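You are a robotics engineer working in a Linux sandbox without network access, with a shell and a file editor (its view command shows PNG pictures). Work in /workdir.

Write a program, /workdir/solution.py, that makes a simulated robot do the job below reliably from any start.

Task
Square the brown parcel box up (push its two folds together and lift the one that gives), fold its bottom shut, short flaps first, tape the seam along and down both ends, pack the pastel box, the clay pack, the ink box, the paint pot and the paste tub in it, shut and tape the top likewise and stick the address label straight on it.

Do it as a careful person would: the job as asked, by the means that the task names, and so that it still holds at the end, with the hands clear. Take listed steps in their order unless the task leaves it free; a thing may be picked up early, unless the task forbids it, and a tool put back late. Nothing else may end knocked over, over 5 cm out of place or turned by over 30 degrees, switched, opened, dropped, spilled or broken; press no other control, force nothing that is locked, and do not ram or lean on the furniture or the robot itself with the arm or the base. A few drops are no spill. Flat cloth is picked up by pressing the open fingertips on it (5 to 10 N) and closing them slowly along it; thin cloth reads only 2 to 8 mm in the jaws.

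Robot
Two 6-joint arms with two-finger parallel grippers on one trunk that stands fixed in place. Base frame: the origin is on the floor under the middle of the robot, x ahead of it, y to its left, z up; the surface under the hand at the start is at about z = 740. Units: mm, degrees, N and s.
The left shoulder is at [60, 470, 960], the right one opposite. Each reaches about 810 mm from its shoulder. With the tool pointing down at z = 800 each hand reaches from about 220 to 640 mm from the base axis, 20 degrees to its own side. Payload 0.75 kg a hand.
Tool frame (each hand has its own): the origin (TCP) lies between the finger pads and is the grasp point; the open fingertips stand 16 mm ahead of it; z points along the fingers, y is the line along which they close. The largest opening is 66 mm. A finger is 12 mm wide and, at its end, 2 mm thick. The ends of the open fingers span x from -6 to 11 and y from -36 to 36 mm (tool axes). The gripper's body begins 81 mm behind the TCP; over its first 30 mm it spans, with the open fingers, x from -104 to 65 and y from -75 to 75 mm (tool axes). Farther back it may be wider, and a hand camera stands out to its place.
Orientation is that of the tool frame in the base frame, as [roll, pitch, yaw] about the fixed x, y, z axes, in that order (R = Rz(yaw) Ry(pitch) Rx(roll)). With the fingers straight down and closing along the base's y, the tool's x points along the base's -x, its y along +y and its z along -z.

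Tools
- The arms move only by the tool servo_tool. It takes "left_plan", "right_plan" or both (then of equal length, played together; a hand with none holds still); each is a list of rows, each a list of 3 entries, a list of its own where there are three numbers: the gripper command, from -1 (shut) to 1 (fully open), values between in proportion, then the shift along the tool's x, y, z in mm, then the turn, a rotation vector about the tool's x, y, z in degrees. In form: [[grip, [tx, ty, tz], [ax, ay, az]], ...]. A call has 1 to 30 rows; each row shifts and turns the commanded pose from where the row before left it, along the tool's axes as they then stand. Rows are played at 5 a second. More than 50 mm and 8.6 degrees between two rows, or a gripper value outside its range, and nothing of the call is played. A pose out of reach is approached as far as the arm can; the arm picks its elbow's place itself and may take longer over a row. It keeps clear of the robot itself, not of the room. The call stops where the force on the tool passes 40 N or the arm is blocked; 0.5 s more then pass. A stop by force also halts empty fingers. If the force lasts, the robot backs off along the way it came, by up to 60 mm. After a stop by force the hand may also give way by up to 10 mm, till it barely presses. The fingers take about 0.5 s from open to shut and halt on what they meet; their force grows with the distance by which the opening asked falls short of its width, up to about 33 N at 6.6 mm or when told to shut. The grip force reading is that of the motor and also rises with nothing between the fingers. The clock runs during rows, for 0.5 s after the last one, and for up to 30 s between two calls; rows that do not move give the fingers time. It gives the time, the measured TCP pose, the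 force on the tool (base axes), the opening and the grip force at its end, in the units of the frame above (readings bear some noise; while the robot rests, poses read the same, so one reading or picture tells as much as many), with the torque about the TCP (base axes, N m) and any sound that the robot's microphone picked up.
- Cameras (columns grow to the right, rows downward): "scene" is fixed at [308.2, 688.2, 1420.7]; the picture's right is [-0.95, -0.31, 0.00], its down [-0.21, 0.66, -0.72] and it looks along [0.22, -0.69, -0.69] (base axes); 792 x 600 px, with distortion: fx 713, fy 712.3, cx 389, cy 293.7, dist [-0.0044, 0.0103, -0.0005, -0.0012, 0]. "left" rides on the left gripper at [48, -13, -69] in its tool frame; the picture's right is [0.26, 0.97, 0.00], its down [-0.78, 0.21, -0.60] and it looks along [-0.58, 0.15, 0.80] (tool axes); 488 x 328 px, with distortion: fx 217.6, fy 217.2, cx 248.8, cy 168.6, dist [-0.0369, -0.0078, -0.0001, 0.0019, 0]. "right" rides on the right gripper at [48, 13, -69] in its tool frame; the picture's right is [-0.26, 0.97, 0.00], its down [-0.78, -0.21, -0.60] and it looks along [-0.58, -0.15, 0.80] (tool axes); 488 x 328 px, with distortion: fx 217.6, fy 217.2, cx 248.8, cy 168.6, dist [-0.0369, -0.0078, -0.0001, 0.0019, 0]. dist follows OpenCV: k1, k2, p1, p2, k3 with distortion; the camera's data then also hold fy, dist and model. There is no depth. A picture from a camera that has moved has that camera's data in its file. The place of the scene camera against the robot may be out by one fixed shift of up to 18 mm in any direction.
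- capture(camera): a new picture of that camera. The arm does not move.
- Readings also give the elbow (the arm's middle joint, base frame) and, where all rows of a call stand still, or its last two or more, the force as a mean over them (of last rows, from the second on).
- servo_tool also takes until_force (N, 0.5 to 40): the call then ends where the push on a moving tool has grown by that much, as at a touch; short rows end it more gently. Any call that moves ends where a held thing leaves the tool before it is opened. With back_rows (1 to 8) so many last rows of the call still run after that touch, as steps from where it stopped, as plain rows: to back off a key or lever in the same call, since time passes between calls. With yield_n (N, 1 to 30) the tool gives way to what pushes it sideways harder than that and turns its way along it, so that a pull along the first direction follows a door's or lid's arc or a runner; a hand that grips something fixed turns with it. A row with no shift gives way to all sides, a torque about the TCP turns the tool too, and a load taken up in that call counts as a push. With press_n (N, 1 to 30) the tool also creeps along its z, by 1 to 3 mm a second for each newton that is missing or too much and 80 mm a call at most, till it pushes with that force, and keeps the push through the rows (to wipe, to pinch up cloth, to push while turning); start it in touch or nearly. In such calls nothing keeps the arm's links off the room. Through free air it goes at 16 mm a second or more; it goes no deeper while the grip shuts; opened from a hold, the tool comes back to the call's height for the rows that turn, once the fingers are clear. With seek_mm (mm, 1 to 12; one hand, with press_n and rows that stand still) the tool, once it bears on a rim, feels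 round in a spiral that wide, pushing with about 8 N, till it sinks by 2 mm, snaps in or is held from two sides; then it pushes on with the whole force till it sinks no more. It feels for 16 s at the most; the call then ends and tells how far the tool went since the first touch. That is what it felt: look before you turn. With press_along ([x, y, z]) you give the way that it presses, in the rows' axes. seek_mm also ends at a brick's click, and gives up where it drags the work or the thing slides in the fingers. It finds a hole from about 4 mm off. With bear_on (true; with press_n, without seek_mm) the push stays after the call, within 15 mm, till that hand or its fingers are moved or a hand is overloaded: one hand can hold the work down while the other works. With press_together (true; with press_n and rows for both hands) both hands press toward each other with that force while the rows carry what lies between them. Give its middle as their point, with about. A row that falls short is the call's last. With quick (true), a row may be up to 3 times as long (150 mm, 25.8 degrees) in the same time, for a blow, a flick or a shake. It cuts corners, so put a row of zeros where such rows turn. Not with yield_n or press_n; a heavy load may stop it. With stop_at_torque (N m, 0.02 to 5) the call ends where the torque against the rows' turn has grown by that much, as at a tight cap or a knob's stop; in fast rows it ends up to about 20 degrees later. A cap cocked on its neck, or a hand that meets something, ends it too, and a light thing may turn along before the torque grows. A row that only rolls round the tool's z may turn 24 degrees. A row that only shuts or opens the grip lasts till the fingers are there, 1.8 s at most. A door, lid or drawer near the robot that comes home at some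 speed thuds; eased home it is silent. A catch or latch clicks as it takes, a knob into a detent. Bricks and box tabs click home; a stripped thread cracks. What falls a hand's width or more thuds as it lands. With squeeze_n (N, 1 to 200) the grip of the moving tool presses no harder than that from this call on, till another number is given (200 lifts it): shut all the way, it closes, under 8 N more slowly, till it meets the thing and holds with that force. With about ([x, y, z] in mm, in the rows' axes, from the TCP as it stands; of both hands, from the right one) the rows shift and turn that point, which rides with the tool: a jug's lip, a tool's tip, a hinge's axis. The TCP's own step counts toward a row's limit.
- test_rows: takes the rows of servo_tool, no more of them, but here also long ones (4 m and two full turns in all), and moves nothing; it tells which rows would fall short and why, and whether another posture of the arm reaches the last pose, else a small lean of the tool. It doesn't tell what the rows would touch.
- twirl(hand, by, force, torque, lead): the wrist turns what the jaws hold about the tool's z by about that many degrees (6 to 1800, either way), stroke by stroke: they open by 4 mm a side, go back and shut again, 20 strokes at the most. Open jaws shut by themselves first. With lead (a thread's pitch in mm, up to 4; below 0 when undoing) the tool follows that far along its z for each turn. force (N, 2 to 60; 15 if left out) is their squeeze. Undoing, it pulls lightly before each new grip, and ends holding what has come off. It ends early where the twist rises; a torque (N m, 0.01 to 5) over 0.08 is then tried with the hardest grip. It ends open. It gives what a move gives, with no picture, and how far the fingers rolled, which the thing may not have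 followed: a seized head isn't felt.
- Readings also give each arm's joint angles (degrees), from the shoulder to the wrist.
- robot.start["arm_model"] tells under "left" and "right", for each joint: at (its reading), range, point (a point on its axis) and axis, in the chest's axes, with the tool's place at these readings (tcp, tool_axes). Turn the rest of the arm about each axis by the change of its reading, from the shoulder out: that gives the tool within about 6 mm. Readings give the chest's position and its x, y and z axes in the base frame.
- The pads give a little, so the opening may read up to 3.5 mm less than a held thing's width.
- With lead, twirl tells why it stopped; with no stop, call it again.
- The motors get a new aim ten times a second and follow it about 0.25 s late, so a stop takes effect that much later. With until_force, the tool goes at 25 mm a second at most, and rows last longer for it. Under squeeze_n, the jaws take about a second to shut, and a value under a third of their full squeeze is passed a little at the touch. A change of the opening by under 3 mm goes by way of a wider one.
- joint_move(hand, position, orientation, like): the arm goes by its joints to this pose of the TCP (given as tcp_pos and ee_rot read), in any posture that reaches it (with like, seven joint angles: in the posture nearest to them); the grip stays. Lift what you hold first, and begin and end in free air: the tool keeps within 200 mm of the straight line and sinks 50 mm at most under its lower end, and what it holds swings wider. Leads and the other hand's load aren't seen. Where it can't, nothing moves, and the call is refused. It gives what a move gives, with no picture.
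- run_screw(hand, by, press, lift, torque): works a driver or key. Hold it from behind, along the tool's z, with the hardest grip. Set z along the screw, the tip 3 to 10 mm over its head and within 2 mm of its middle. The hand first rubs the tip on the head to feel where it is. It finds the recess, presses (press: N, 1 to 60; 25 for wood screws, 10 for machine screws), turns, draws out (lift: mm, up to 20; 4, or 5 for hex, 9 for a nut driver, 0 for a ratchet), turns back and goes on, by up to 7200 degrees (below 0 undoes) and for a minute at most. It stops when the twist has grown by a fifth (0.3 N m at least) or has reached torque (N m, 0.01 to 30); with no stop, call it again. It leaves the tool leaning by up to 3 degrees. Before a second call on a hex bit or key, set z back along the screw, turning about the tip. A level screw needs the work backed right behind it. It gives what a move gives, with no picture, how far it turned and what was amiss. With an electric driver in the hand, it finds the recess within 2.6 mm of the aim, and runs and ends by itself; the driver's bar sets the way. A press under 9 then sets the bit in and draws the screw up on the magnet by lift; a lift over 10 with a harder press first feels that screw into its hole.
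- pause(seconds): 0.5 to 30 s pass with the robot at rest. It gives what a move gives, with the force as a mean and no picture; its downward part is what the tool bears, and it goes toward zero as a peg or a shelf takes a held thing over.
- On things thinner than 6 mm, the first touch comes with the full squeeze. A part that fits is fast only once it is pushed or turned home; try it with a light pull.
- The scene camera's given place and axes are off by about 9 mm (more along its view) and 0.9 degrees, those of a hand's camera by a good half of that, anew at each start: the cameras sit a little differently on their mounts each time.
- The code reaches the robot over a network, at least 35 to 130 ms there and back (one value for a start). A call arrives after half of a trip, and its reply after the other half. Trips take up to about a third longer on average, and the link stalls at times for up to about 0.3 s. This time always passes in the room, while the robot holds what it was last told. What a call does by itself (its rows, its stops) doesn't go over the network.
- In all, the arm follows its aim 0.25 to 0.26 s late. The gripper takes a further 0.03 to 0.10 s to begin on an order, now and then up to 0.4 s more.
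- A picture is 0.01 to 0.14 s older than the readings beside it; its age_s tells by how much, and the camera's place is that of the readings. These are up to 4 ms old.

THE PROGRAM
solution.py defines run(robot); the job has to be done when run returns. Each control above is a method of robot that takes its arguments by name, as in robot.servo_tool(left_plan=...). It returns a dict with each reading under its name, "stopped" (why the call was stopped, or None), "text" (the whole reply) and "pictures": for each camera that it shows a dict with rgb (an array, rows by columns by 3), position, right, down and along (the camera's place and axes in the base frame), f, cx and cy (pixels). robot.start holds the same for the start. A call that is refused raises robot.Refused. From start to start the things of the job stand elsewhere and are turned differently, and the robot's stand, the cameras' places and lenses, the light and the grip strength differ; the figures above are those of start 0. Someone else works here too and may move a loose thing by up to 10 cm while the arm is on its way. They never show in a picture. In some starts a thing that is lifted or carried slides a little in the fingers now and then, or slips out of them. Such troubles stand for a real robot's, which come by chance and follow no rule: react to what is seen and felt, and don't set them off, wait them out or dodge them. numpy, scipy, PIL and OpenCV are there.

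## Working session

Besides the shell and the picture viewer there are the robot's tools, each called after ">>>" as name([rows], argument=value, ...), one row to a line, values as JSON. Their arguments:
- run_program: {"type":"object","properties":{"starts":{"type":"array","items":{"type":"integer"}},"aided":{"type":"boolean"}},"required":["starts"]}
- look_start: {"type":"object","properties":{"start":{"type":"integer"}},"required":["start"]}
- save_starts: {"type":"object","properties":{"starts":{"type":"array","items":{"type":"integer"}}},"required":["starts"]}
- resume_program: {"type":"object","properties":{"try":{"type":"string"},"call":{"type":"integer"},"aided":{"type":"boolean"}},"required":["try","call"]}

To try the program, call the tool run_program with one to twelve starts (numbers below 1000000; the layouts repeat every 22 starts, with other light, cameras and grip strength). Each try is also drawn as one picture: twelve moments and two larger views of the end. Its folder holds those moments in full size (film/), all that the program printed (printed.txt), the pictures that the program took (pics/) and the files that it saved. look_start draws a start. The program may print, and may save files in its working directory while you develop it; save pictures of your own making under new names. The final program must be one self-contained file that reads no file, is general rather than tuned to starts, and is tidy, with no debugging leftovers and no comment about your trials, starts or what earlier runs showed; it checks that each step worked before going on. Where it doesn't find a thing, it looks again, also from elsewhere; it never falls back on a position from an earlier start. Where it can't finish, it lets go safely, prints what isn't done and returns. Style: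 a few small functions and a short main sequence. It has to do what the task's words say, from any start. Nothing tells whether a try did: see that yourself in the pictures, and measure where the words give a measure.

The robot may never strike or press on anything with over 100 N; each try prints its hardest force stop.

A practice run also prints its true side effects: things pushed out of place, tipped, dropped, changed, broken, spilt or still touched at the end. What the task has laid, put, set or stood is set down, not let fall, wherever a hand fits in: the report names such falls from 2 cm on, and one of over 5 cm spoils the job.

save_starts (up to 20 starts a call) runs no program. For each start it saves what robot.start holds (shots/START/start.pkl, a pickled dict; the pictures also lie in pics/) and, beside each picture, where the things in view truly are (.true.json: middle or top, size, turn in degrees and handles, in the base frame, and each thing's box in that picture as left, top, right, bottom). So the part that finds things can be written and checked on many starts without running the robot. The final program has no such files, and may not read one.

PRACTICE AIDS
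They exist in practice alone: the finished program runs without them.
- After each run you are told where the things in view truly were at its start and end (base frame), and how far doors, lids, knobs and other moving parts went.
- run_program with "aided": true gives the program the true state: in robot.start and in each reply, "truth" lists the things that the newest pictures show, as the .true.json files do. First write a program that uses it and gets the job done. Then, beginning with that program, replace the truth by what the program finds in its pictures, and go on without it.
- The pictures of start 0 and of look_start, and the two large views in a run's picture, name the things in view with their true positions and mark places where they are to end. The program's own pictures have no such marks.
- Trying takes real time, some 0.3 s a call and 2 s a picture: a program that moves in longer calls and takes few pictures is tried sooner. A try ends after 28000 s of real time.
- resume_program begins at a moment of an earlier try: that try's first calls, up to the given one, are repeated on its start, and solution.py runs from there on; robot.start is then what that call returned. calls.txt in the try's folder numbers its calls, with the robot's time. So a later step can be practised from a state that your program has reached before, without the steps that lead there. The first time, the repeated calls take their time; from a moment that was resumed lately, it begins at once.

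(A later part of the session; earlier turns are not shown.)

View /workdir/v/a.png

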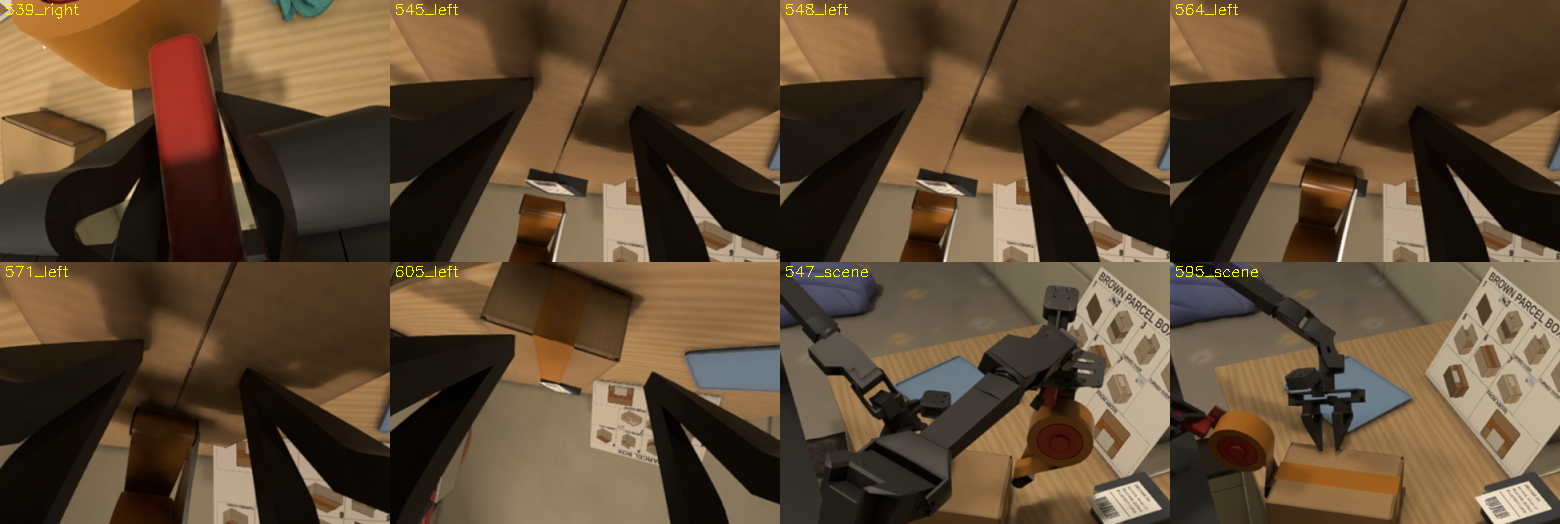

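```bash
cd /workdir; ls; wc -l src/*.py; cat src/a_base.py
```

```text
__pycache__
cal.pkl
cam.py
common.py
d.sh
dev.py
dry.py
err.pkl
fitf.py
fitk.py
kin.py
last.sh
lay.py
layouts.pkl
lg.sh
lib0.py
lib1.py
ls.sh
mont.py
pics
rep.py
rp.py
runs
shots
solution.py
src
srch.py
start0
t.py
t10.py
t2.py
t3.py
t4.py
t5.py
t6.py
t7.py
t8.py
t9.py
tab.py
v
vd.py
vis0.py
  316 src/a_base.py
  279 src/b_vision.py
   74 src/c_models.py
   93 src/d_look.py
  164 src/e_box.py
    3 src/z_main.py
  929 total
"""Square up a parcel box, tape its bottom, pack it, tape its top and label it."""
import math
from collections import namedtuple

import cv2
import numpy as np
from scipy.linalg import block_diag
from scipy.ndimage import map_coordinates
from scipy.spatial.transform import Rotation

TABLE = 740
X, Y, Z = np.eye(3)
NONE = np.zeros(3)
OPEN, SHUT = 1, -1
HANDS = ("left", "right")


class Trouble(Exception):
    """A step did not go as it should."""


# ---------------------------------------------------------------- geometry

def vec(*values):
    return np.array(values, float)


def unit(v):
    return np.asarray(v, float) / np.linalg.norm(v)


def cos(degrees):
    return math.cos(math.radians(degrees))


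def sin(degrees):
    return math.sin(math.radians(degrees))


def heading(v):
    return math.degrees(math.atan2(v[1], v[0]))


def wrap(degrees):
    return (np.asarray(degrees) + 180) % 360 - 180


def turn(rotvec):
    return cv2.Rodrigues(np.radians(np.asarray(rotvec, float)))[0]


def rotvec(R):
    return Rotation.from_matrix(R).as_rotvec(degrees=True)


def Rx(degrees):
    return turn(degrees * X)


def Ry(degrees):
    return turn(degrees * Y)


def Rz(degrees):
    return turn(degrees * Z)


def frame(z, x=None, y=None):
    """Axes with z as given and x or y as near as possible to the direction given."""
    z = unit(z)
    x = unit(np.cross(y, z) if x is None else x - z * np.dot(x, z))
    return np.array([x, np.cross(z, x), z]).T


DOWN = frame(-Z, y=Y)


class Place:
    """A spot and heading on the table; calling it turns local coordinates into base coordinates."""

    def __init__(self, x, y, yaw):
        self.pose, self.yaw = vec(x, y, yaw), yaw
        self.origin, self.R = vec(x, y, TABLE), Rz(yaw)
        self.u, self.v = self.R[:, 0], self.R[:, 1]

    def __call__(self, u, v, z):
        return self.origin + self.R @ vec(u, v, z)

    def local(self, point):
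        return (point - self.origin) @ self.R

    def carry(self, groups):
        return [self.origin + np.asarray(points, float) @ self.R.T for points in groups]

    def near(self, pose, mm, degrees):
        return np.hypot(*(self.pose - pose)[:2]) < mm and abs(wrap(self.yaw - pose[2])) < degrees

    def lean(self, along, across, bracket):
        """Fingers down, the hand leaning toward +u and +v, its bracket at a heading from u."""
        z = vec(-sin(along) / cos(along), -sin(across) / cos(across), -1)
        return self.R @ frame(z, x=-vec(cos(bracket), sin(bracket), 0))


# ---------------------------------------------------------------- arm model

SHOULDER = {"left": vec(60, 470, 960), "right": vec(60, -470, 960)}
SIDE = {"left": -1, "right": 1}
ELBOW, FOREARM, HAND, FINGERTIP, REACH = vec(59.55, 0, 300), 300, 199.8, 16, 602
LOWEST, HIGHEST = vec(-175, -104, 2, -175, 8, -175), vec(175, 70, 178, 175, 126, 175)
STIFFNESS = vec(60, 265, 227, 14, 37, 10)       # N m per radian
FRICTION = vec(.11, .28, .42, .2, .22, .2)      # degrees by which a joint trails its command


def links(hand, q):
    """Elbow, wrist, TCP, tool axes and the six joint axes at these joint angles."""
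    side = SIDE[hand]
    R1 = Rz(side * q[0])
    R3 = R1 @ Ry(q[1] + q[2])
    R4 = R3 @ Rz(side * q[3])
    R6 = R4 @ Ry(q[4]) @ Rz(side * q[5])
    elbow = SHOULDER[hand] + R1 @ Ry(q[1]) @ ELBOW
    wrist = elbow + FOREARM * R3[:, 2]
    axes = np.array([side * Z, R1[:, 1], R1[:, 1], side * R3[:, 2], R4[:, 1], side * R6[:, 2]])
    return elbow, wrist, wrist + HAND * R6[:, 2], R6, axes


def forward(hand, q):
    return links(hand, q)[2:4]


def stretch(hand, p, R):
    return np.linalg.norm(p - HAND * R[:, 2] - SHOULDER[hand])


def inverse(hand, p, R):
    wrist = p - HAND * R[:, 2] - SHOULDER[hand]
    upper, kink = np.linalg.norm(ELBOW), heading(ELBOW[::-2])
    bend = math.degrees(math.acos(np.clip((wrist @ wrist - upper ** 2 - FOREARM ** 2) / (2 * upper * FOREARM), -1, 1)))
    lift = heading((wrist[2], np.hypot(*wrist[:2]))) - heading((upper + FOREARM * cos(bend), FOREARM * sin(bend)))
    M = (Rz(heading(wrist)) @ Ry(lift + bend)).T @ R
    side = SIDE[hand]
    return vec(side * heading(wrist), lift - kink, bend + kink, side * heading(M[:, 2]),
               heading((M[2, 2], np.hypot(*M[:2, 2]))), side * heading((-M[2, 0], M[2, 1])))


def margin(hand, p, R):
    """Millimetres of reach or degrees of a joint's range that are left, whichever is less."""
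    q = inverse(hand, p, R)
    return min(REACH - stretch(hand, p, R), (q - LOWEST).min(), (HIGHEST - q).min())


def within_reach(hand, p, R, spare=0):
    """The tool axes, leant toward the shoulder as far as it takes to reach p."""
    axis = np.cross(R[:, 2], p - SHOULDER[hand])
    for degrees in np.arange(0, 45, .5):
        leant = turn(degrees * unit(axis)) @ R
        if stretch(hand, p, leant) <= REACH - spare:
            return leant
    raise Trouble(f"the {hand} hand cannot reach {np.round(p)}")


def jacobian(hand, q, point):
    """Shift of a point on the tool (mm) and turn of the tool (degrees) per degree of each joint."""
    elbow, wrist, _, _, axes = links(hand, q)
    pivots = np.array([SHOULDER[hand], SHOULDER[hand], elbow, wrist, wrist, wrist])
    return np.hstack([np.radians(np.cross(axes, point - pivots)), axes]).T


def joint_lead(hand, q, way):
    """Degrees by which the command must lead each joint to make up for friction and sag."""
    elbow, wrist, _, R, axes = links(hand, q)
    masses = ((wrist + 100 * R[:, 2], .9), ((elbow + wrist) / 2, .9), ((SHOULDER[hand] + elbow) / 2, .8))
    shoulder = sum(np.cross(at - SHOULDER[hand], -.00981 * kg * Z) for at, kg in masses) @ axes[1]
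    forearm = np.cross(100 * R[:, 2], -.00883 * Z) @ axes[3]
    return (FRICTION + vec(0, .065 * abs(shoulder), 0, 0, 0, 0)) * way - vec(0, .13 * shoulder + .1, .33, .45 * forearm, 0, 0)


# ---------------------------------------------------------------- motion

# A way point: TCP, tool axes, gripper command and the force to push with. None keeps what was.
To = namedtuple("To", "p R grip push", defaults=(None,) * 4)


def tip(p, R, grip=None, push=None):
    """The way point that puts the fingertips at p."""
    return To(p - FINGERTIP * R[:, 2], R, grip, push)


class Arm:
    """Turns true way points into the rows that bring a soft, miscalibrated arm there."""

    def __init__(self, hand, read):
        self.hand, self.sent = hand, read
        self.aim = To(*read, OPEN, NONE)
        self.offsets, self.shift = np.zeros(6), NONE
        self.way, self.trim = np.zeros(6), np.zeros(6)
        self.q = inverse(hand, *read)
        self.hold()

    def hold(self, contact=NONE, weight=0, centre=NONE):
        """Say where the held tool touches the work and where its weight hangs (tool axes)."""
        self.contact, self.weight, self.centre = contact, weight, centre

    def true(self, p, R):
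        p, R = forward(self.hand, inverse(self.hand, p, R) + self.offsets)
        return p + self.shift, R

    def joints(self, p, R):
        return inverse(self.hand, p - self.shift, within_reach(self.hand, p - self.shift, R))

    def row(self, to):
        q = self.joints(to.p, to.R)
        change = wrap(q - self.q)
        self.way = np.clip(self.way + change / .15, -1, 1)
        self.trim = self.trim * np.exp(-np.abs(change).max() / 25)
        torque = sum(jacobian(self.hand, q, to.p + to.R @ at)[:3].T @ force
                     for at, force in ((self.contact, to.push), (self.centre, self.weight * Z)))
        give = np.degrees(np.degrees(torque) / 1000 / STIFFNESS)
        p, R = forward(self.hand, q - self.offsets + joint_lead(self.hand, q, self.way) + self.trim + give)
        p0, R0 = self.sent
        shift, spin = R0.T @ (p - p0), rotvec(R0.T @ R)
        share = 1 / max(1, np.linalg.norm(shift) / 49.5, np.linalg.norm(spin) / 8.5)
        self.sent, self.aim, self.q = (p0 + R0 @ shift * share, R0 @ turn(spin * share)), to, q
        return [float(to.grip), (shift * share).tolist(), (spin * share).tolist()]


def between(a, b, t):
    return To(a.p + (b.p - a.p) * t, a.R @ turn(rotvec(a.R.T @ b.R) * t), b.grip, a.push + (b.push - a.push) * t)


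class Arms:
    """Both arms, moved in true coordinates."""

    def __init__(self, robot):
        self.robot, self.reply, self.heard = robot, robot.start, ""
        self.arm = {hand: Arm(hand, self.read(hand)) for hand in HANDS}

    def read(self, hand):
        R = Rotation.from_euler("xyz", self.reply[hand + "_ee_rot"], degrees=True).as_matrix()
        return vec(*self.reply[hand + "_tcp_pos"]), R

    def pose(self, hand):
        return self.arm[hand].true(*self.read(hand))

    def fingertip(self, hand):
        p, R = self.pose(hand)
        return p + FINGERTIP * R[:, 2]

    def aim(self, hand):
        return self.arm[hand].aim

    def width(self, hand):
        return self.reply[hand + "_width"]

    def move(self, step=36, swing=6.5, **ways):
        """Straight lines through each hand's way points, at most step mm and swing degrees a row."""
        ways = {hand: way if isinstance(way, list) else [way] for hand, way in ways.items()}
        now, points = {hand: self.aim(hand) for hand in ways}, {hand: [] for hand in ways}
        for leg in range(max(map(len, ways.values()))):
            goal = {hand: To(*(old if new is None else new for old, new in zip(now[hand], way[min(leg, len(way) - 1)])))
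                    for hand, way in ways.items()}
            rows = max(max(np.linalg.norm(b.p - a.p) / step, np.linalg.norm(rotvec(a.R.T @ b.R)) / swing,
                           np.linalg.norm(b.push - a.push) / 3, 1) for a, b in zip(now.values(), goal.values()))
            rows = math.ceil(rows - 1e-6)
            for hand in ways:
                points[hand] += [between(now[hand], goal[hand], (k + 1) / rows) for k in range(rows)]
            now = goal
        for first in range(0, max(map(len, points.values())), 30):
            self.play({hand: way[first:first + 30] for hand, way in points.items()})

    def play(self, points):
        for hand, way in points.items():
            for to in way:
                self.arm[hand].joints(to.p, to.R)
        plans = {hand + "_plan": [self.arm[hand].row(to) for to in way] for hand, way in points.items()}
        self.reply = self.robot.servo_tool(**plans)
        self.heard += "".join(line for line in self.reply["text"].splitlines() if "heard" in line)
        if self.reply["stopped"] or "out of reach" in self.reply["text"]:
            for hand, arm in self.arm.items():
                arm.sent, arm.aim = self.read(hand), To(*self.pose(hand), arm.aim.grip, NONE)
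            raise Trouble(self.reply["stopped"] or "a hand fell short")

    def go(self, **goals):
        """Through free air, each joint turning evenly."""
        ends = {hand: (self.arm[hand].q, self.arm[hand].joints(to.p, to.R)) for hand, to in goals.items()}
        for rows in range(2, 120):
            paths = {hand: [forward(hand, q) for q in np.linspace(*qs, rows + 1)] for hand, qs in ends.items()}
            if all(np.abs(b - a).max() <= 12 * rows for a, b in ends.values()) and all(
                    np.linalg.norm(b[0] - a[0]) <= 42 and np.trace(a[1].T @ b[1]) >= 1 + 2 * cos(7.6)
                    for path in paths.values() for a, b in zip(path, path[1:])):
                break
        self.move(60, 9, **{hand: [To(p + self.arm[hand].shift, R, goals[hand].grip, NONE) for p, R in path[1:]]
                            for hand, path in paths.items()})

    def settle(self, *hands):
        """Trim away what is left between the aim and the reading."""
        for _ in range(2):
            off = [hand for hand in hands if np.linalg.norm(self.pose(hand)[0] - self.aim(hand).p) > 1.5]
            if not off:
                return
            for hand in off:
                arm = self.arm[hand]
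                error = wrap(arm.q - arm.joints(*self.pose(hand)))
                error[np.abs(error) < .07] = 0
                arm.trim = arm.trim + np.clip(np.where(error * arm.way < np.abs(error) / 2, .6, 1) * error, -1.5, 1.5)
                arm.way = np.where(error != 0, np.sign(error), arm.way)
            self.move(**{hand: [To(), To()] for hand in off})

    def grip(self, hand, grip):
        self.move(**{hand: To(grip=grip)})

    def shove(self, hand, shift, **how):
        self.move(**{hand: To(self.aim(hand).p + shift, push=NONE)}, **how)

    def rest(self, seconds=.5):
        self.reply = self.robot.pause(seconds=seconds)
```

```bash
cd /workdir; cat src/b_vision.py src/c_models.py
```

```text
# ---------------------------------------------------------------- seeing

def ramp(value, low, high):
    return np.clip((value - low) / (high - low), 0, 1)


# How much a pixel is of a colour, from log(red / green), log(green / blue) and its relative brightness.
COLOURS = {
    "purple": lambda a, b, light: ramp(b, -.1, -.35) * ramp(a, 0, .15),
    "green": lambda a, b, light: ramp(a, -.15, -.45) * ramp(b, .12, .3),
    "red": lambda a, b, light: ramp(a - b, .1, .5) * ramp(a, .35, .6) * ramp(b, -.3, -.1),
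    "yellow": lambda a, b, light: ramp(b - a, .3, .6) * ramp(a, -.05, .1),
    "orange": lambda a, b, light: ramp(b, .5, .8) * ramp(a, .25, .4),
    "white": lambda a, b, light: ramp(a + b, .65, .4) * ramp(light, .5, .9),
    "black": lambda a, b, light: ramp(light, .42, .2),
}


def fingers(p, R, width, length=1):
    """The two fingers as wedges, length times 36 mm back from their tips."""
    tips = np.array([(x, y, FINGERTIP) for x in (7.5, -2) for y in (.4, 2.2)])
    roots = np.array([(x, y, -20) for x in (16, -12.3) for y in (2.7, 14.7)])
    wedge = np.vstack([tips, tips + length * (roots - tips)]) + width / 2 * Y
    return [p + wedge * (1, side, 1) @ R.T for side in (-1, 1)]


class View:
    """One undistorted picture, with the camera's place and maps of its edges."""

    def __init__(self, picture, camera):
        self.camera = camera
        self.f, self.c = vec(picture["f"], picture["fy"]), vec(picture["cx"], picture["cy"])
        K = np.array([[self.f[0], 0, self.c[0]], [0, self.f[1], self.c[1]], [0, 0, 1]])
        self.rgb = cv2.undistort(np.asarray(picture["rgb"]), K, vec(*picture["dist"]))
        self.eye = vec(*picture["position"])
        self.R = np.array([picture["right"], picture["down"], picture["along"]], float).T
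        self.fix = np.zeros(6)      # shift and turn from the camera's given place to its true one
        self.log = np.log(self.rgb.astype(np.float32) + 8)
        self.covered = np.ones(self.rgb.shape[:2], np.uint8)
        self.covered[4:-4, 4:-4] = 0
        self.maps = {}

    def local(self, points, fix=None):
        fix = self.fix if fix is None else fix
        return (points - self.eye - fix[:3]) @ turn(fix[3:]) @ self.R

    def pixels(self, local):
        return local[..., :2] / np.maximum(local[..., 2:], 5) * self.f + self.c

    def ground(self, pixel, z):
        ray = turn(self.fix[3:]) @ self.R @ np.append((pixel - self.c) / self.f, 1)
        eye = self.eye + self.fix[:3]
        return eye + ray * (z - eye[2]) / min(ray[2], -.05)

    def cover(self, pixels):
        hull = cv2.convexHull(np.clip(pixels, -3000, 3000).astype(np.int32))
        cv2.fillConvexPoly(self.covered, hull, 1)
        cv2.polylines(self.covered, [hull], True, 1, 10)

    def blobs(self, colour, z, centre, within):
        """Where the largest patches of a colour lie, if they are at height z."""
        patches = ((self.mask(colour) > .5) & (self.covered == 0)).astype(np.uint8)
        _, _, stats, middles = cv2.connectedComponentsWithStats(cv2.morphologyEx(patches, cv2.MORPH_CLOSE, np.ones((5, 5))))
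        spots = [self.ground(middles[k], z)[:2] for k in 1 + np.argsort(-stats[1:, 4]) if stats[k, 4] > 100]
        return [spot for spot in spots if np.hypot(*(spot - centre[:2])) < within][:3]

    def mask(self, colour):
        red, green, blue = cv2.split(cv2.GaussianBlur(self.log, (0, 0), .8))
        light = np.exp(np.maximum(red, np.maximum(green, blue)))
        return COLOURS[colour](red - green, green - blue, light / float(np.percentile(light[::4, ::4], 85))).astype(np.float32)

    def edges(self, colour):
        """Edge strength every 15 degrees: of a colour's border, or with no colour of any step or dark line."""
        if colour not in self.maps:
            grey, blind = cv2.transform(self.log, np.ones((1, 3)) / 3), self.covered > 0
            image = self.mask(colour) if colour else cv2.transform(self.log, np.array([[1 / 3] * 3, [2, 0, -2], [3, -3, 0]]))
            slopes = [cv2.Sobel(cv2.GaussianBlur(image, (0, 0), .7), -1, *way, scale=.33) for way in ((1, 0), (0, 1))]
            bends = [cv2.Sobel(cv2.GaussianBlur(grey, (0, 0), .7), -1, *way, scale=.8) for way in ((2, 0), (1, 1), (0, 2))]
            maps = []
            for angle in range(0, 180, 15):
                c, s = cos(angle), sin(angle)
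                line = np.zeros((11, 11), np.float32)
                line[tuple(np.rint(5 + np.outer((s, c), np.arange(-5, 6) / max(abs(s), abs(c)))).astype(int))] = 1 / 11
                edge = cv2.filter2D(cv2.addWeighted(slopes[0], -s, slopes[1], c, 0), -1, line)
                if not colour:
                    valley = cv2.filter2D(s * s * bends[0] - 2 * s * c * bends[1] + c * c * bends[2], -1, line)
                    edge = np.maximum(np.sqrt(cv2.transform(edge * edge, np.ones((1, 3)))), valley)
                maps.append(edge)
            if colour:
                maps, half = [np.maximum(side * edge, 0) for side in (1, -1) for edge in maps], .35
            else:
                maps, half = [np.maximum(edge - .6 * maps[k - 6], 0) for k, edge in enumerate(maps)], .09
                robot = (self.mask("black") > .1) & (self.log[..., 0] - self.log[..., 2] < .35)
                robot = cv2.morphologyEx(robot.astype(np.uint8), cv2.MORPH_OPEN, np.ones((9, 9)))
                blind |= cv2.dilate(robot, np.ones((9, 9))) > 0
            self.maps[colour] = np.array([edge / (edge + half) * ~blind for edge in maps]), blind
        return self.maps[colour]


# A model gives convex groups of points for some numbers; their outlines are what is matched.
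Model = namedtuple("Model", "groups colour chance good")
Match = namedtuple("Match", "x cov score quality seen")


def outline(view, groups, fix):
    """Weights that cut the visible outlines into short pieces: pieces = weights @ all points."""
    points, rows, first = view.local(np.vstack(groups), fix), [], 0
    pick = np.eye(len(points))
    for group in groups:
        own = np.arange(first, first + len(group))
        first += len(group)
        ring = own if len(own) <= 4 else own[cv2.convexHull(view.pixels(points[own]).astype(np.float32),
                                                            returnPoints=False).ravel()]
        for i, j in zip(ring, np.roll(ring, -1)[:len(ring) - (len(ring) == 2)]):
            size = .06 * np.linalg.norm(points[i] + points[j]) / 2
            cuts = np.linspace(0, 1, 1 + max(1, round(np.linalg.norm(points[i] - points[j]) / size)))[:, None]
            cuts = pick[i] * (1 - cuts) + pick[j] * cuts
            rows += zip(cuts, cuts[1:])
    weights = np.array(rows)
    middles = weights.mean(1) @ points
    keep = middles[:, 2] > 25
    for quad in (view.local(group, fix) for group in groups if len(group) == 4):
        a, b = quad[1] - quad[0], quad[3] - quad[0]
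        axes = np.linalg.inv([a, b, unit(np.cross(a, b))])
        eye, ends = -quad[0] @ axes, (middles - quad[0]) @ axes
        behind = ends[:, 2] * np.sign(eye[2]) < -2.5
        through = eye + (ends - eye) * (abs(eye[2]) / (abs(eye[2]) + np.abs(ends[:, 2:])))
        keep &= ~(behind & (np.abs(through[:, :2] - .5) < .505).all(1))
    return weights[keep]


def linearise(view, model, x, weights):
    """The pieces in the camera's axes, and how they move with the model's and the camera's numbers."""
    def pieces(x):
        return weights @ view.local(np.vstack(model.groups(*x[:-6])), x[-6:])
    base = pieces(x)
    return base, np.array([pieces(x + .05 * e) - base for e in np.eye(len(x))]) / .05


def directions(view, pieces, maps):
    along = np.diff(view.pixels(pieces), axis=1)[:, 0] + 1e-9
    bins = np.rint(np.degrees(np.arctan2(along[:, 1], along[:, 0])) / 15).astype(int) % len(maps)
    return bins, along[:, ::-1] * (-1, 1) / np.linalg.norm(along, axis=1)[:, None]


def cell(image, pixels):
    rows, columns = image.shape[-2:]
    pixels = np.rint(pixels).astype(np.int32)
    return np.clip(pixels[..., 1], 0, rows - 1), np.clip(pixels[..., 0], 0, columns - 1)


def polish(view, model, x, mean, cov):
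    """Draw the outline onto the nearest edges, weighed against what was known before."""
    maps, blind = view.edges(model.colour)
    known = np.linalg.inv(cov)
    for round_, radius in enumerate((8, 6, 4, 3, 2, 2)):
        if round_ % 3 == 0:
            weights = outline(view, model.groups(*x[:-6]), x[-6:])
            if len(weights) < 4:
                return Match(x, cov, -1, 0, 0)
        pieces, slopes = linearise(view, model, x, weights)
        bins, normals = directions(view, pieces, maps)
        middles, steps = view.pixels(pieces.mean(1)), np.arange(-radius, radius + .1, .5)
        J = ((view.pixels(pieces.mean(1) + .05 * slopes.mean(2)) - middles) * normals).sum(2).T / .05
        probe = middles[:, None] + steps[:, None] * normals[:, None]
        strength = map_coordinates(maps, [bins[:, None] + 0 * steps, probe[..., 1], probe[..., 0]], order=1)
        pull = strength ** 4 * np.exp(-1.5 * (steps / radius) ** 2) + 1e-9
        pull *= np.abs(steps - steps[pull.argmax(1), None]) <= 1.5
        offset, seen = pull @ steps / pull.sum(1), ~blind[cell(blind, middles)]
        trust = seen * ramp(strength.max(1), .15, .55) ** 2 / (1 + (2.5 * offset / radius) ** 2) / max(1.5, radius / 2) ** 2
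        information = known + J.T * trust @ J
        x = x + np.linalg.solve(information, J.T @ (trust * offset) + known @ (mean - x))
    on_edge = strength[seen][:, np.abs(steps) <= 1].max(1)
    score = (on_edge - model.chance).sum() - .1 * (x - mean) @ known @ (x - mean)
    return Match(x, np.linalg.inv(information), score, on_edge.sum() / max(seen.sum(), 1), seen.sum())


def match(view, model, means, cov):
    """The best fit of a model near any of the means (its own numbers, then the camera's six)."""
    maps, blind = view.edges(model.colour)
    wide = np.array([((cv2.blur(cv2.dilate(edge, np.ones((5, 5))), (5, 5)) - model.chance) * ~blind)[::2, ::2] for edge in maps])
    draws = np.random.default_rng(0).normal(size=(2000, len(cov))) * np.linspace(0, 1, 2000)[:, None] ** .2
    steps, starts = draws @ np.linalg.cholesky(cov).T, []
    for mean in means:
        weights = outline(view, model.groups(*mean[:-6]), mean[-6:])
        pieces, slopes = linearise(view, model, mean, weights[::1 + len(weights) // 110])
        middles = np.concatenate([view.pixels(pieces.mean(1) + np.tensordot(some, slopes.mean(2), 1)).astype(np.float32)
                                  for some in np.split(steps, 50)])
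        scores = wide[(directions(view, pieces, maps)[0], *cell(wide, middles / 2))].sum(1) - .1 * (draws ** 2).sum(1)
        for _ in range(4 if len(pieces) else 0):
            best = scores.argmax()
            starts.append((scores[best] * len(weights) / len(pieces), mean + steps[best], mean))
            scores[np.abs(middles[:, ::5] - middles[best, ::5]).mean((1, 2)) < 3] = -np.inf
    starts = sorted(starts, key=lambda start: -start[0])[:5]
    fits = [(polish(view, model, x, mean, cov), mean) for _, x, mean in starts]
    return max(fits, key=lambda fit: fit[0].score, default=(Match(means[0], cov, -1, 0, 0), means[0]))


# What is learnt about each arm (joint offsets, shift of its foot, shift and turn of its camera) and the scene camera.
ARM_DOUBT = (.5, .7, .7, 2, 2, 2, 7, 7, 7, 3, 3, 3, .35, .35, .35)
SLOTS = {"left": slice(0, 15), "right": slice(15, 30), "scene": slice(30, 36)}
PLAY = np.diag(vec(1, 1, 1, .25, .25, .25) ** 2)


class Eyes:
    """Finds things in pictures, and learns from each find where the arms and cameras truly are."""

    def __init__(self, arms):
        self.arms = arms
        self.state, self.cov = np.zeros(36), np.diag(vec(*ARM_DOUBT, *ARM_DOUBT, 12, 12, 12, .6, .6, .6) ** 2)
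        for hand in HANDS:
            p = vec(420, -SIDE[hand] * 120, 850)
            link = np.zeros((3, 36))
            link[:, SLOTS[hand]][:, :9] = np.hstack([jacobian(hand, inverse(hand, p, DOWN), p)[:3], np.eye(3)])
            self.cov = np.linalg.inv(np.linalg.inv(self.cov) + link.T @ link / 5 ** 2)

    def snap(self, camera, cover=True):
        view = View(self.arms.robot.capture(camera=camera)["pictures"][camera], camera)
        link = np.eye(6)
        if camera in HANDS:
            p, R = self.arms.read(camera)
            link = np.hstack([jacobian(camera, inverse(camera, p, R), view.eye), np.eye(6, 3), block_diag(R, R)])
            mount = block_diag(R, R) @ self.state[SLOTS[camera]][9:]
            for finger in fingers(p, R, self.arms.width(camera), 2.1) if cover else ():
                view.cover(view.pixels(view.local(finger, mount)))
        view.link = np.zeros((6, 36))
        view.link[:, SLOTS[camera]] = link
        view.fix, view.play = view.link @ self.state[:36], PLAY
        return view

    def learn_mount(self, hand):
        """Where the camera sits on the hand, from where it shows the open fingers."""
        view = self.snap(hand, cover=False)
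        view.link[:, SLOTS[hand]][:, :9] = 0
        view.play = PLAY / 100
        shape = fingers(*self.arms.read(hand), self.arms.width(hand))
        return self.fit(view, Model(lambda: shape, "black", .2, .36), [()], ()) is not None

    def believe(self, state, cov):
        self.state, self.cov = state.copy(), cov
        for hand, arm in self.arms.arm.items():
            arm.offsets, arm.shift = np.split(state[SLOTS[hand]][:9].copy(), [6])

    def forget(self, doubt=()):
        """Drop the thing last followed, and make room for another with this doubt."""
        self.state = np.append(self.state[:36], np.zeros(len(doubt)))
        self.cov = block_diag(self.cov[:36, :36], *np.square(doubt))

    def fit(self, view, model, guesses=None, doubt=None, least=12):
        """Find a model near one of the guesses, or with none the thing last found. Gives its numbers or None."""
        if guesses is not None:
            self.forget(doubt)
        count = len(self.state) - 36
        link = np.roll(block_diag(view.link, np.eye(count)), count, axis=0)
        cov = link @ self.cov @ link.T + block_diag(np.zeros((count, count)), view.play)
        means = [np.append(guess, view.link @ self.state[:36]) for guess in ([self.state[36:]] if guesses is None else guesses)]
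        if not means:
            return None
        found, mean = match(view, model, means, cov)
        self.last = found
        if found.quality < model.good or found.seen < least:
            return None
        gain = self.cov @ link.T @ np.linalg.inv(cov)
        self.state[36:] = mean[:-6]
        self.believe(self.state + gain @ (found.x - mean), self.cov - gain @ (cov - found.cov) @ gain.T)
        view.fix = found.x[-6:]
        return self.state[36:].copy()

    def locate(self, views, model, guesses, doubt, agree=2):
        """Find a model in at least so many of the views. Gives its numbers or None."""
        state, cov = self.state, self.cov
        for first in views[:len(views) - agree + 1]:
            if self.fit(first, model, guesses(first) if callable(guesses) else guesses, doubt) is not None:
                if 1 + sum(self.fit(view, model) is not None for view in views if view is not first) >= agree:
                    return self.state[36:].copy()
            self.believe(state, cov)
        return None


# ---------------------------------------------------------------- the things

def cuboid(length, width, low, high, x=0, y=0):
    return np.array([(x + i * length / 2, y + j * width / 2, z) for i in (-1, 1) for j in (-1, 1) for z in (low, high)])


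def drum(diameter, low, high, x=0, y=0):
    return np.array([(x + diameter / 2 * cos(a), y + diameter / 2 * sin(a), z)
                     for a in range(0, 360, 24) for z in (low, high)])


def on_table(*groups):
    return lambda *pose: Place(*pose).carry(groups)


def flat_lines(short=123, long=126, hinge=42, long_hinge=46, left=111, crease=-50, right=-270, rise=0):
    """Edges and creases of the flat box, from the middle of its lower long wall."""
    lines = [((-long, left, 6), (long, left, 6)), ((-long, right, 9), (long, right, 9)),
             ((-long, crease, 12 + rise), (long, crease, 12 + rise))]
    lines += [((side * x, left, 7), (side * x, crease, 12 + rise)) for side in (-1, 1) for x in (short, hinge)]
    return lines + [((side * x, crease, 12 + rise), (side * x, right, 11)) for side in (-1, 1) for x in (long, long_hinge)]


FLAT_BOX = Model(on_table(*flat_lines()), None, .25, .38)

ON_END = np.array([-Z, X, -Y]).T    # turns the lying box so that its bottom flaps point up


def tube(angle, low=-126):
    """Walls and creases of the box about its middle, its walls meeting at this angle."""
    corners = [(i * 111.7 + k * 81.7 * cos(angle), k * 81.7 * sin(angle)) for i, k in ((1, 1), (-1, 1), (-1, -1), (1, -1))]
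    groups = []
    for a, b, end in zip(corners, corners[1:] + corners[:1], (126, 122.5) * 2):
        groups.append([(*a, max(low, -end)), (*b, max(low, -end)), (*b, end), (*a, end)])
        groups += [[(*a, z), (*b, z)] for z in (80 - end, end - 80) if z > low + 10]
    return [np.array(group) for group in groups]


def lying_middle(angle):
    return vec(0, -81.7 * cos(angle), 1.7 + 81.7 * sin(angle))


def lying(x, y, yaw, angle):
    return Place(x, y, yaw).carry([group @ ON_END + lying_middle(angle) for group in tube(angle)])


def standing(x, y, yaw, angle):
    return Place(x, y, yaw).carry([group + 126 * Z for group in tube(angle)])


LYING_BOX = Model(lying, None, .25, .38)
STANDING_BOX = Model(standing, None, .25, .38)

TRAY = 6    # height of the tray's floor
Good = namedtuple("Good", "name size model symmetry depth spot tool")


def good(name, colour, size, lid, depth, spot, tool):
    """Depth of the grip, spot in the box, and the tool's heading, pitch and roll there."""
    shape = drum(size[0], TRAY + size[2] - lid, TRAY + size[2]) if lid else cuboid(*size[:2], TRAY, TRAY + size[2])
    symmetry = 15 if lid else 90 if size[0] == size[1] else 180
    return Good(name, size, Model(on_table(shape), colour, .2, .4), symmetry, depth, spot, tool)


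GOODS = (good("pastel box", "purple", (100, 52, 22), 0, 12, (48, -20), (126, 27, -3)),
         good("clay pack", "green", (85, 40, 28), 0, 14, (-56, -28), (47, 31, 4)),
         good("ink box", "black", (42, 42, 55), 0, 16, (-3, -49), (90, 20, 0)),
         good("paint pot", "red", (40, 40, 46), 12, 16, (-33, 46), (-87, 26, -3)),
         good("paste tub", "yellow", (46, 46, 36), 12, 14, (28, 53), (-105, 30, 0)))

LABEL = Model(on_table(cuboid(114, 76, 75, 75.2)), "white", .2, .45)
GUN = Model(on_table(drum(72, 55.8, 56, 37, 10.3), cuboid(127, 20.5, 16.5, 41.5, -87.5, -17)), "red", .2, .45)
```

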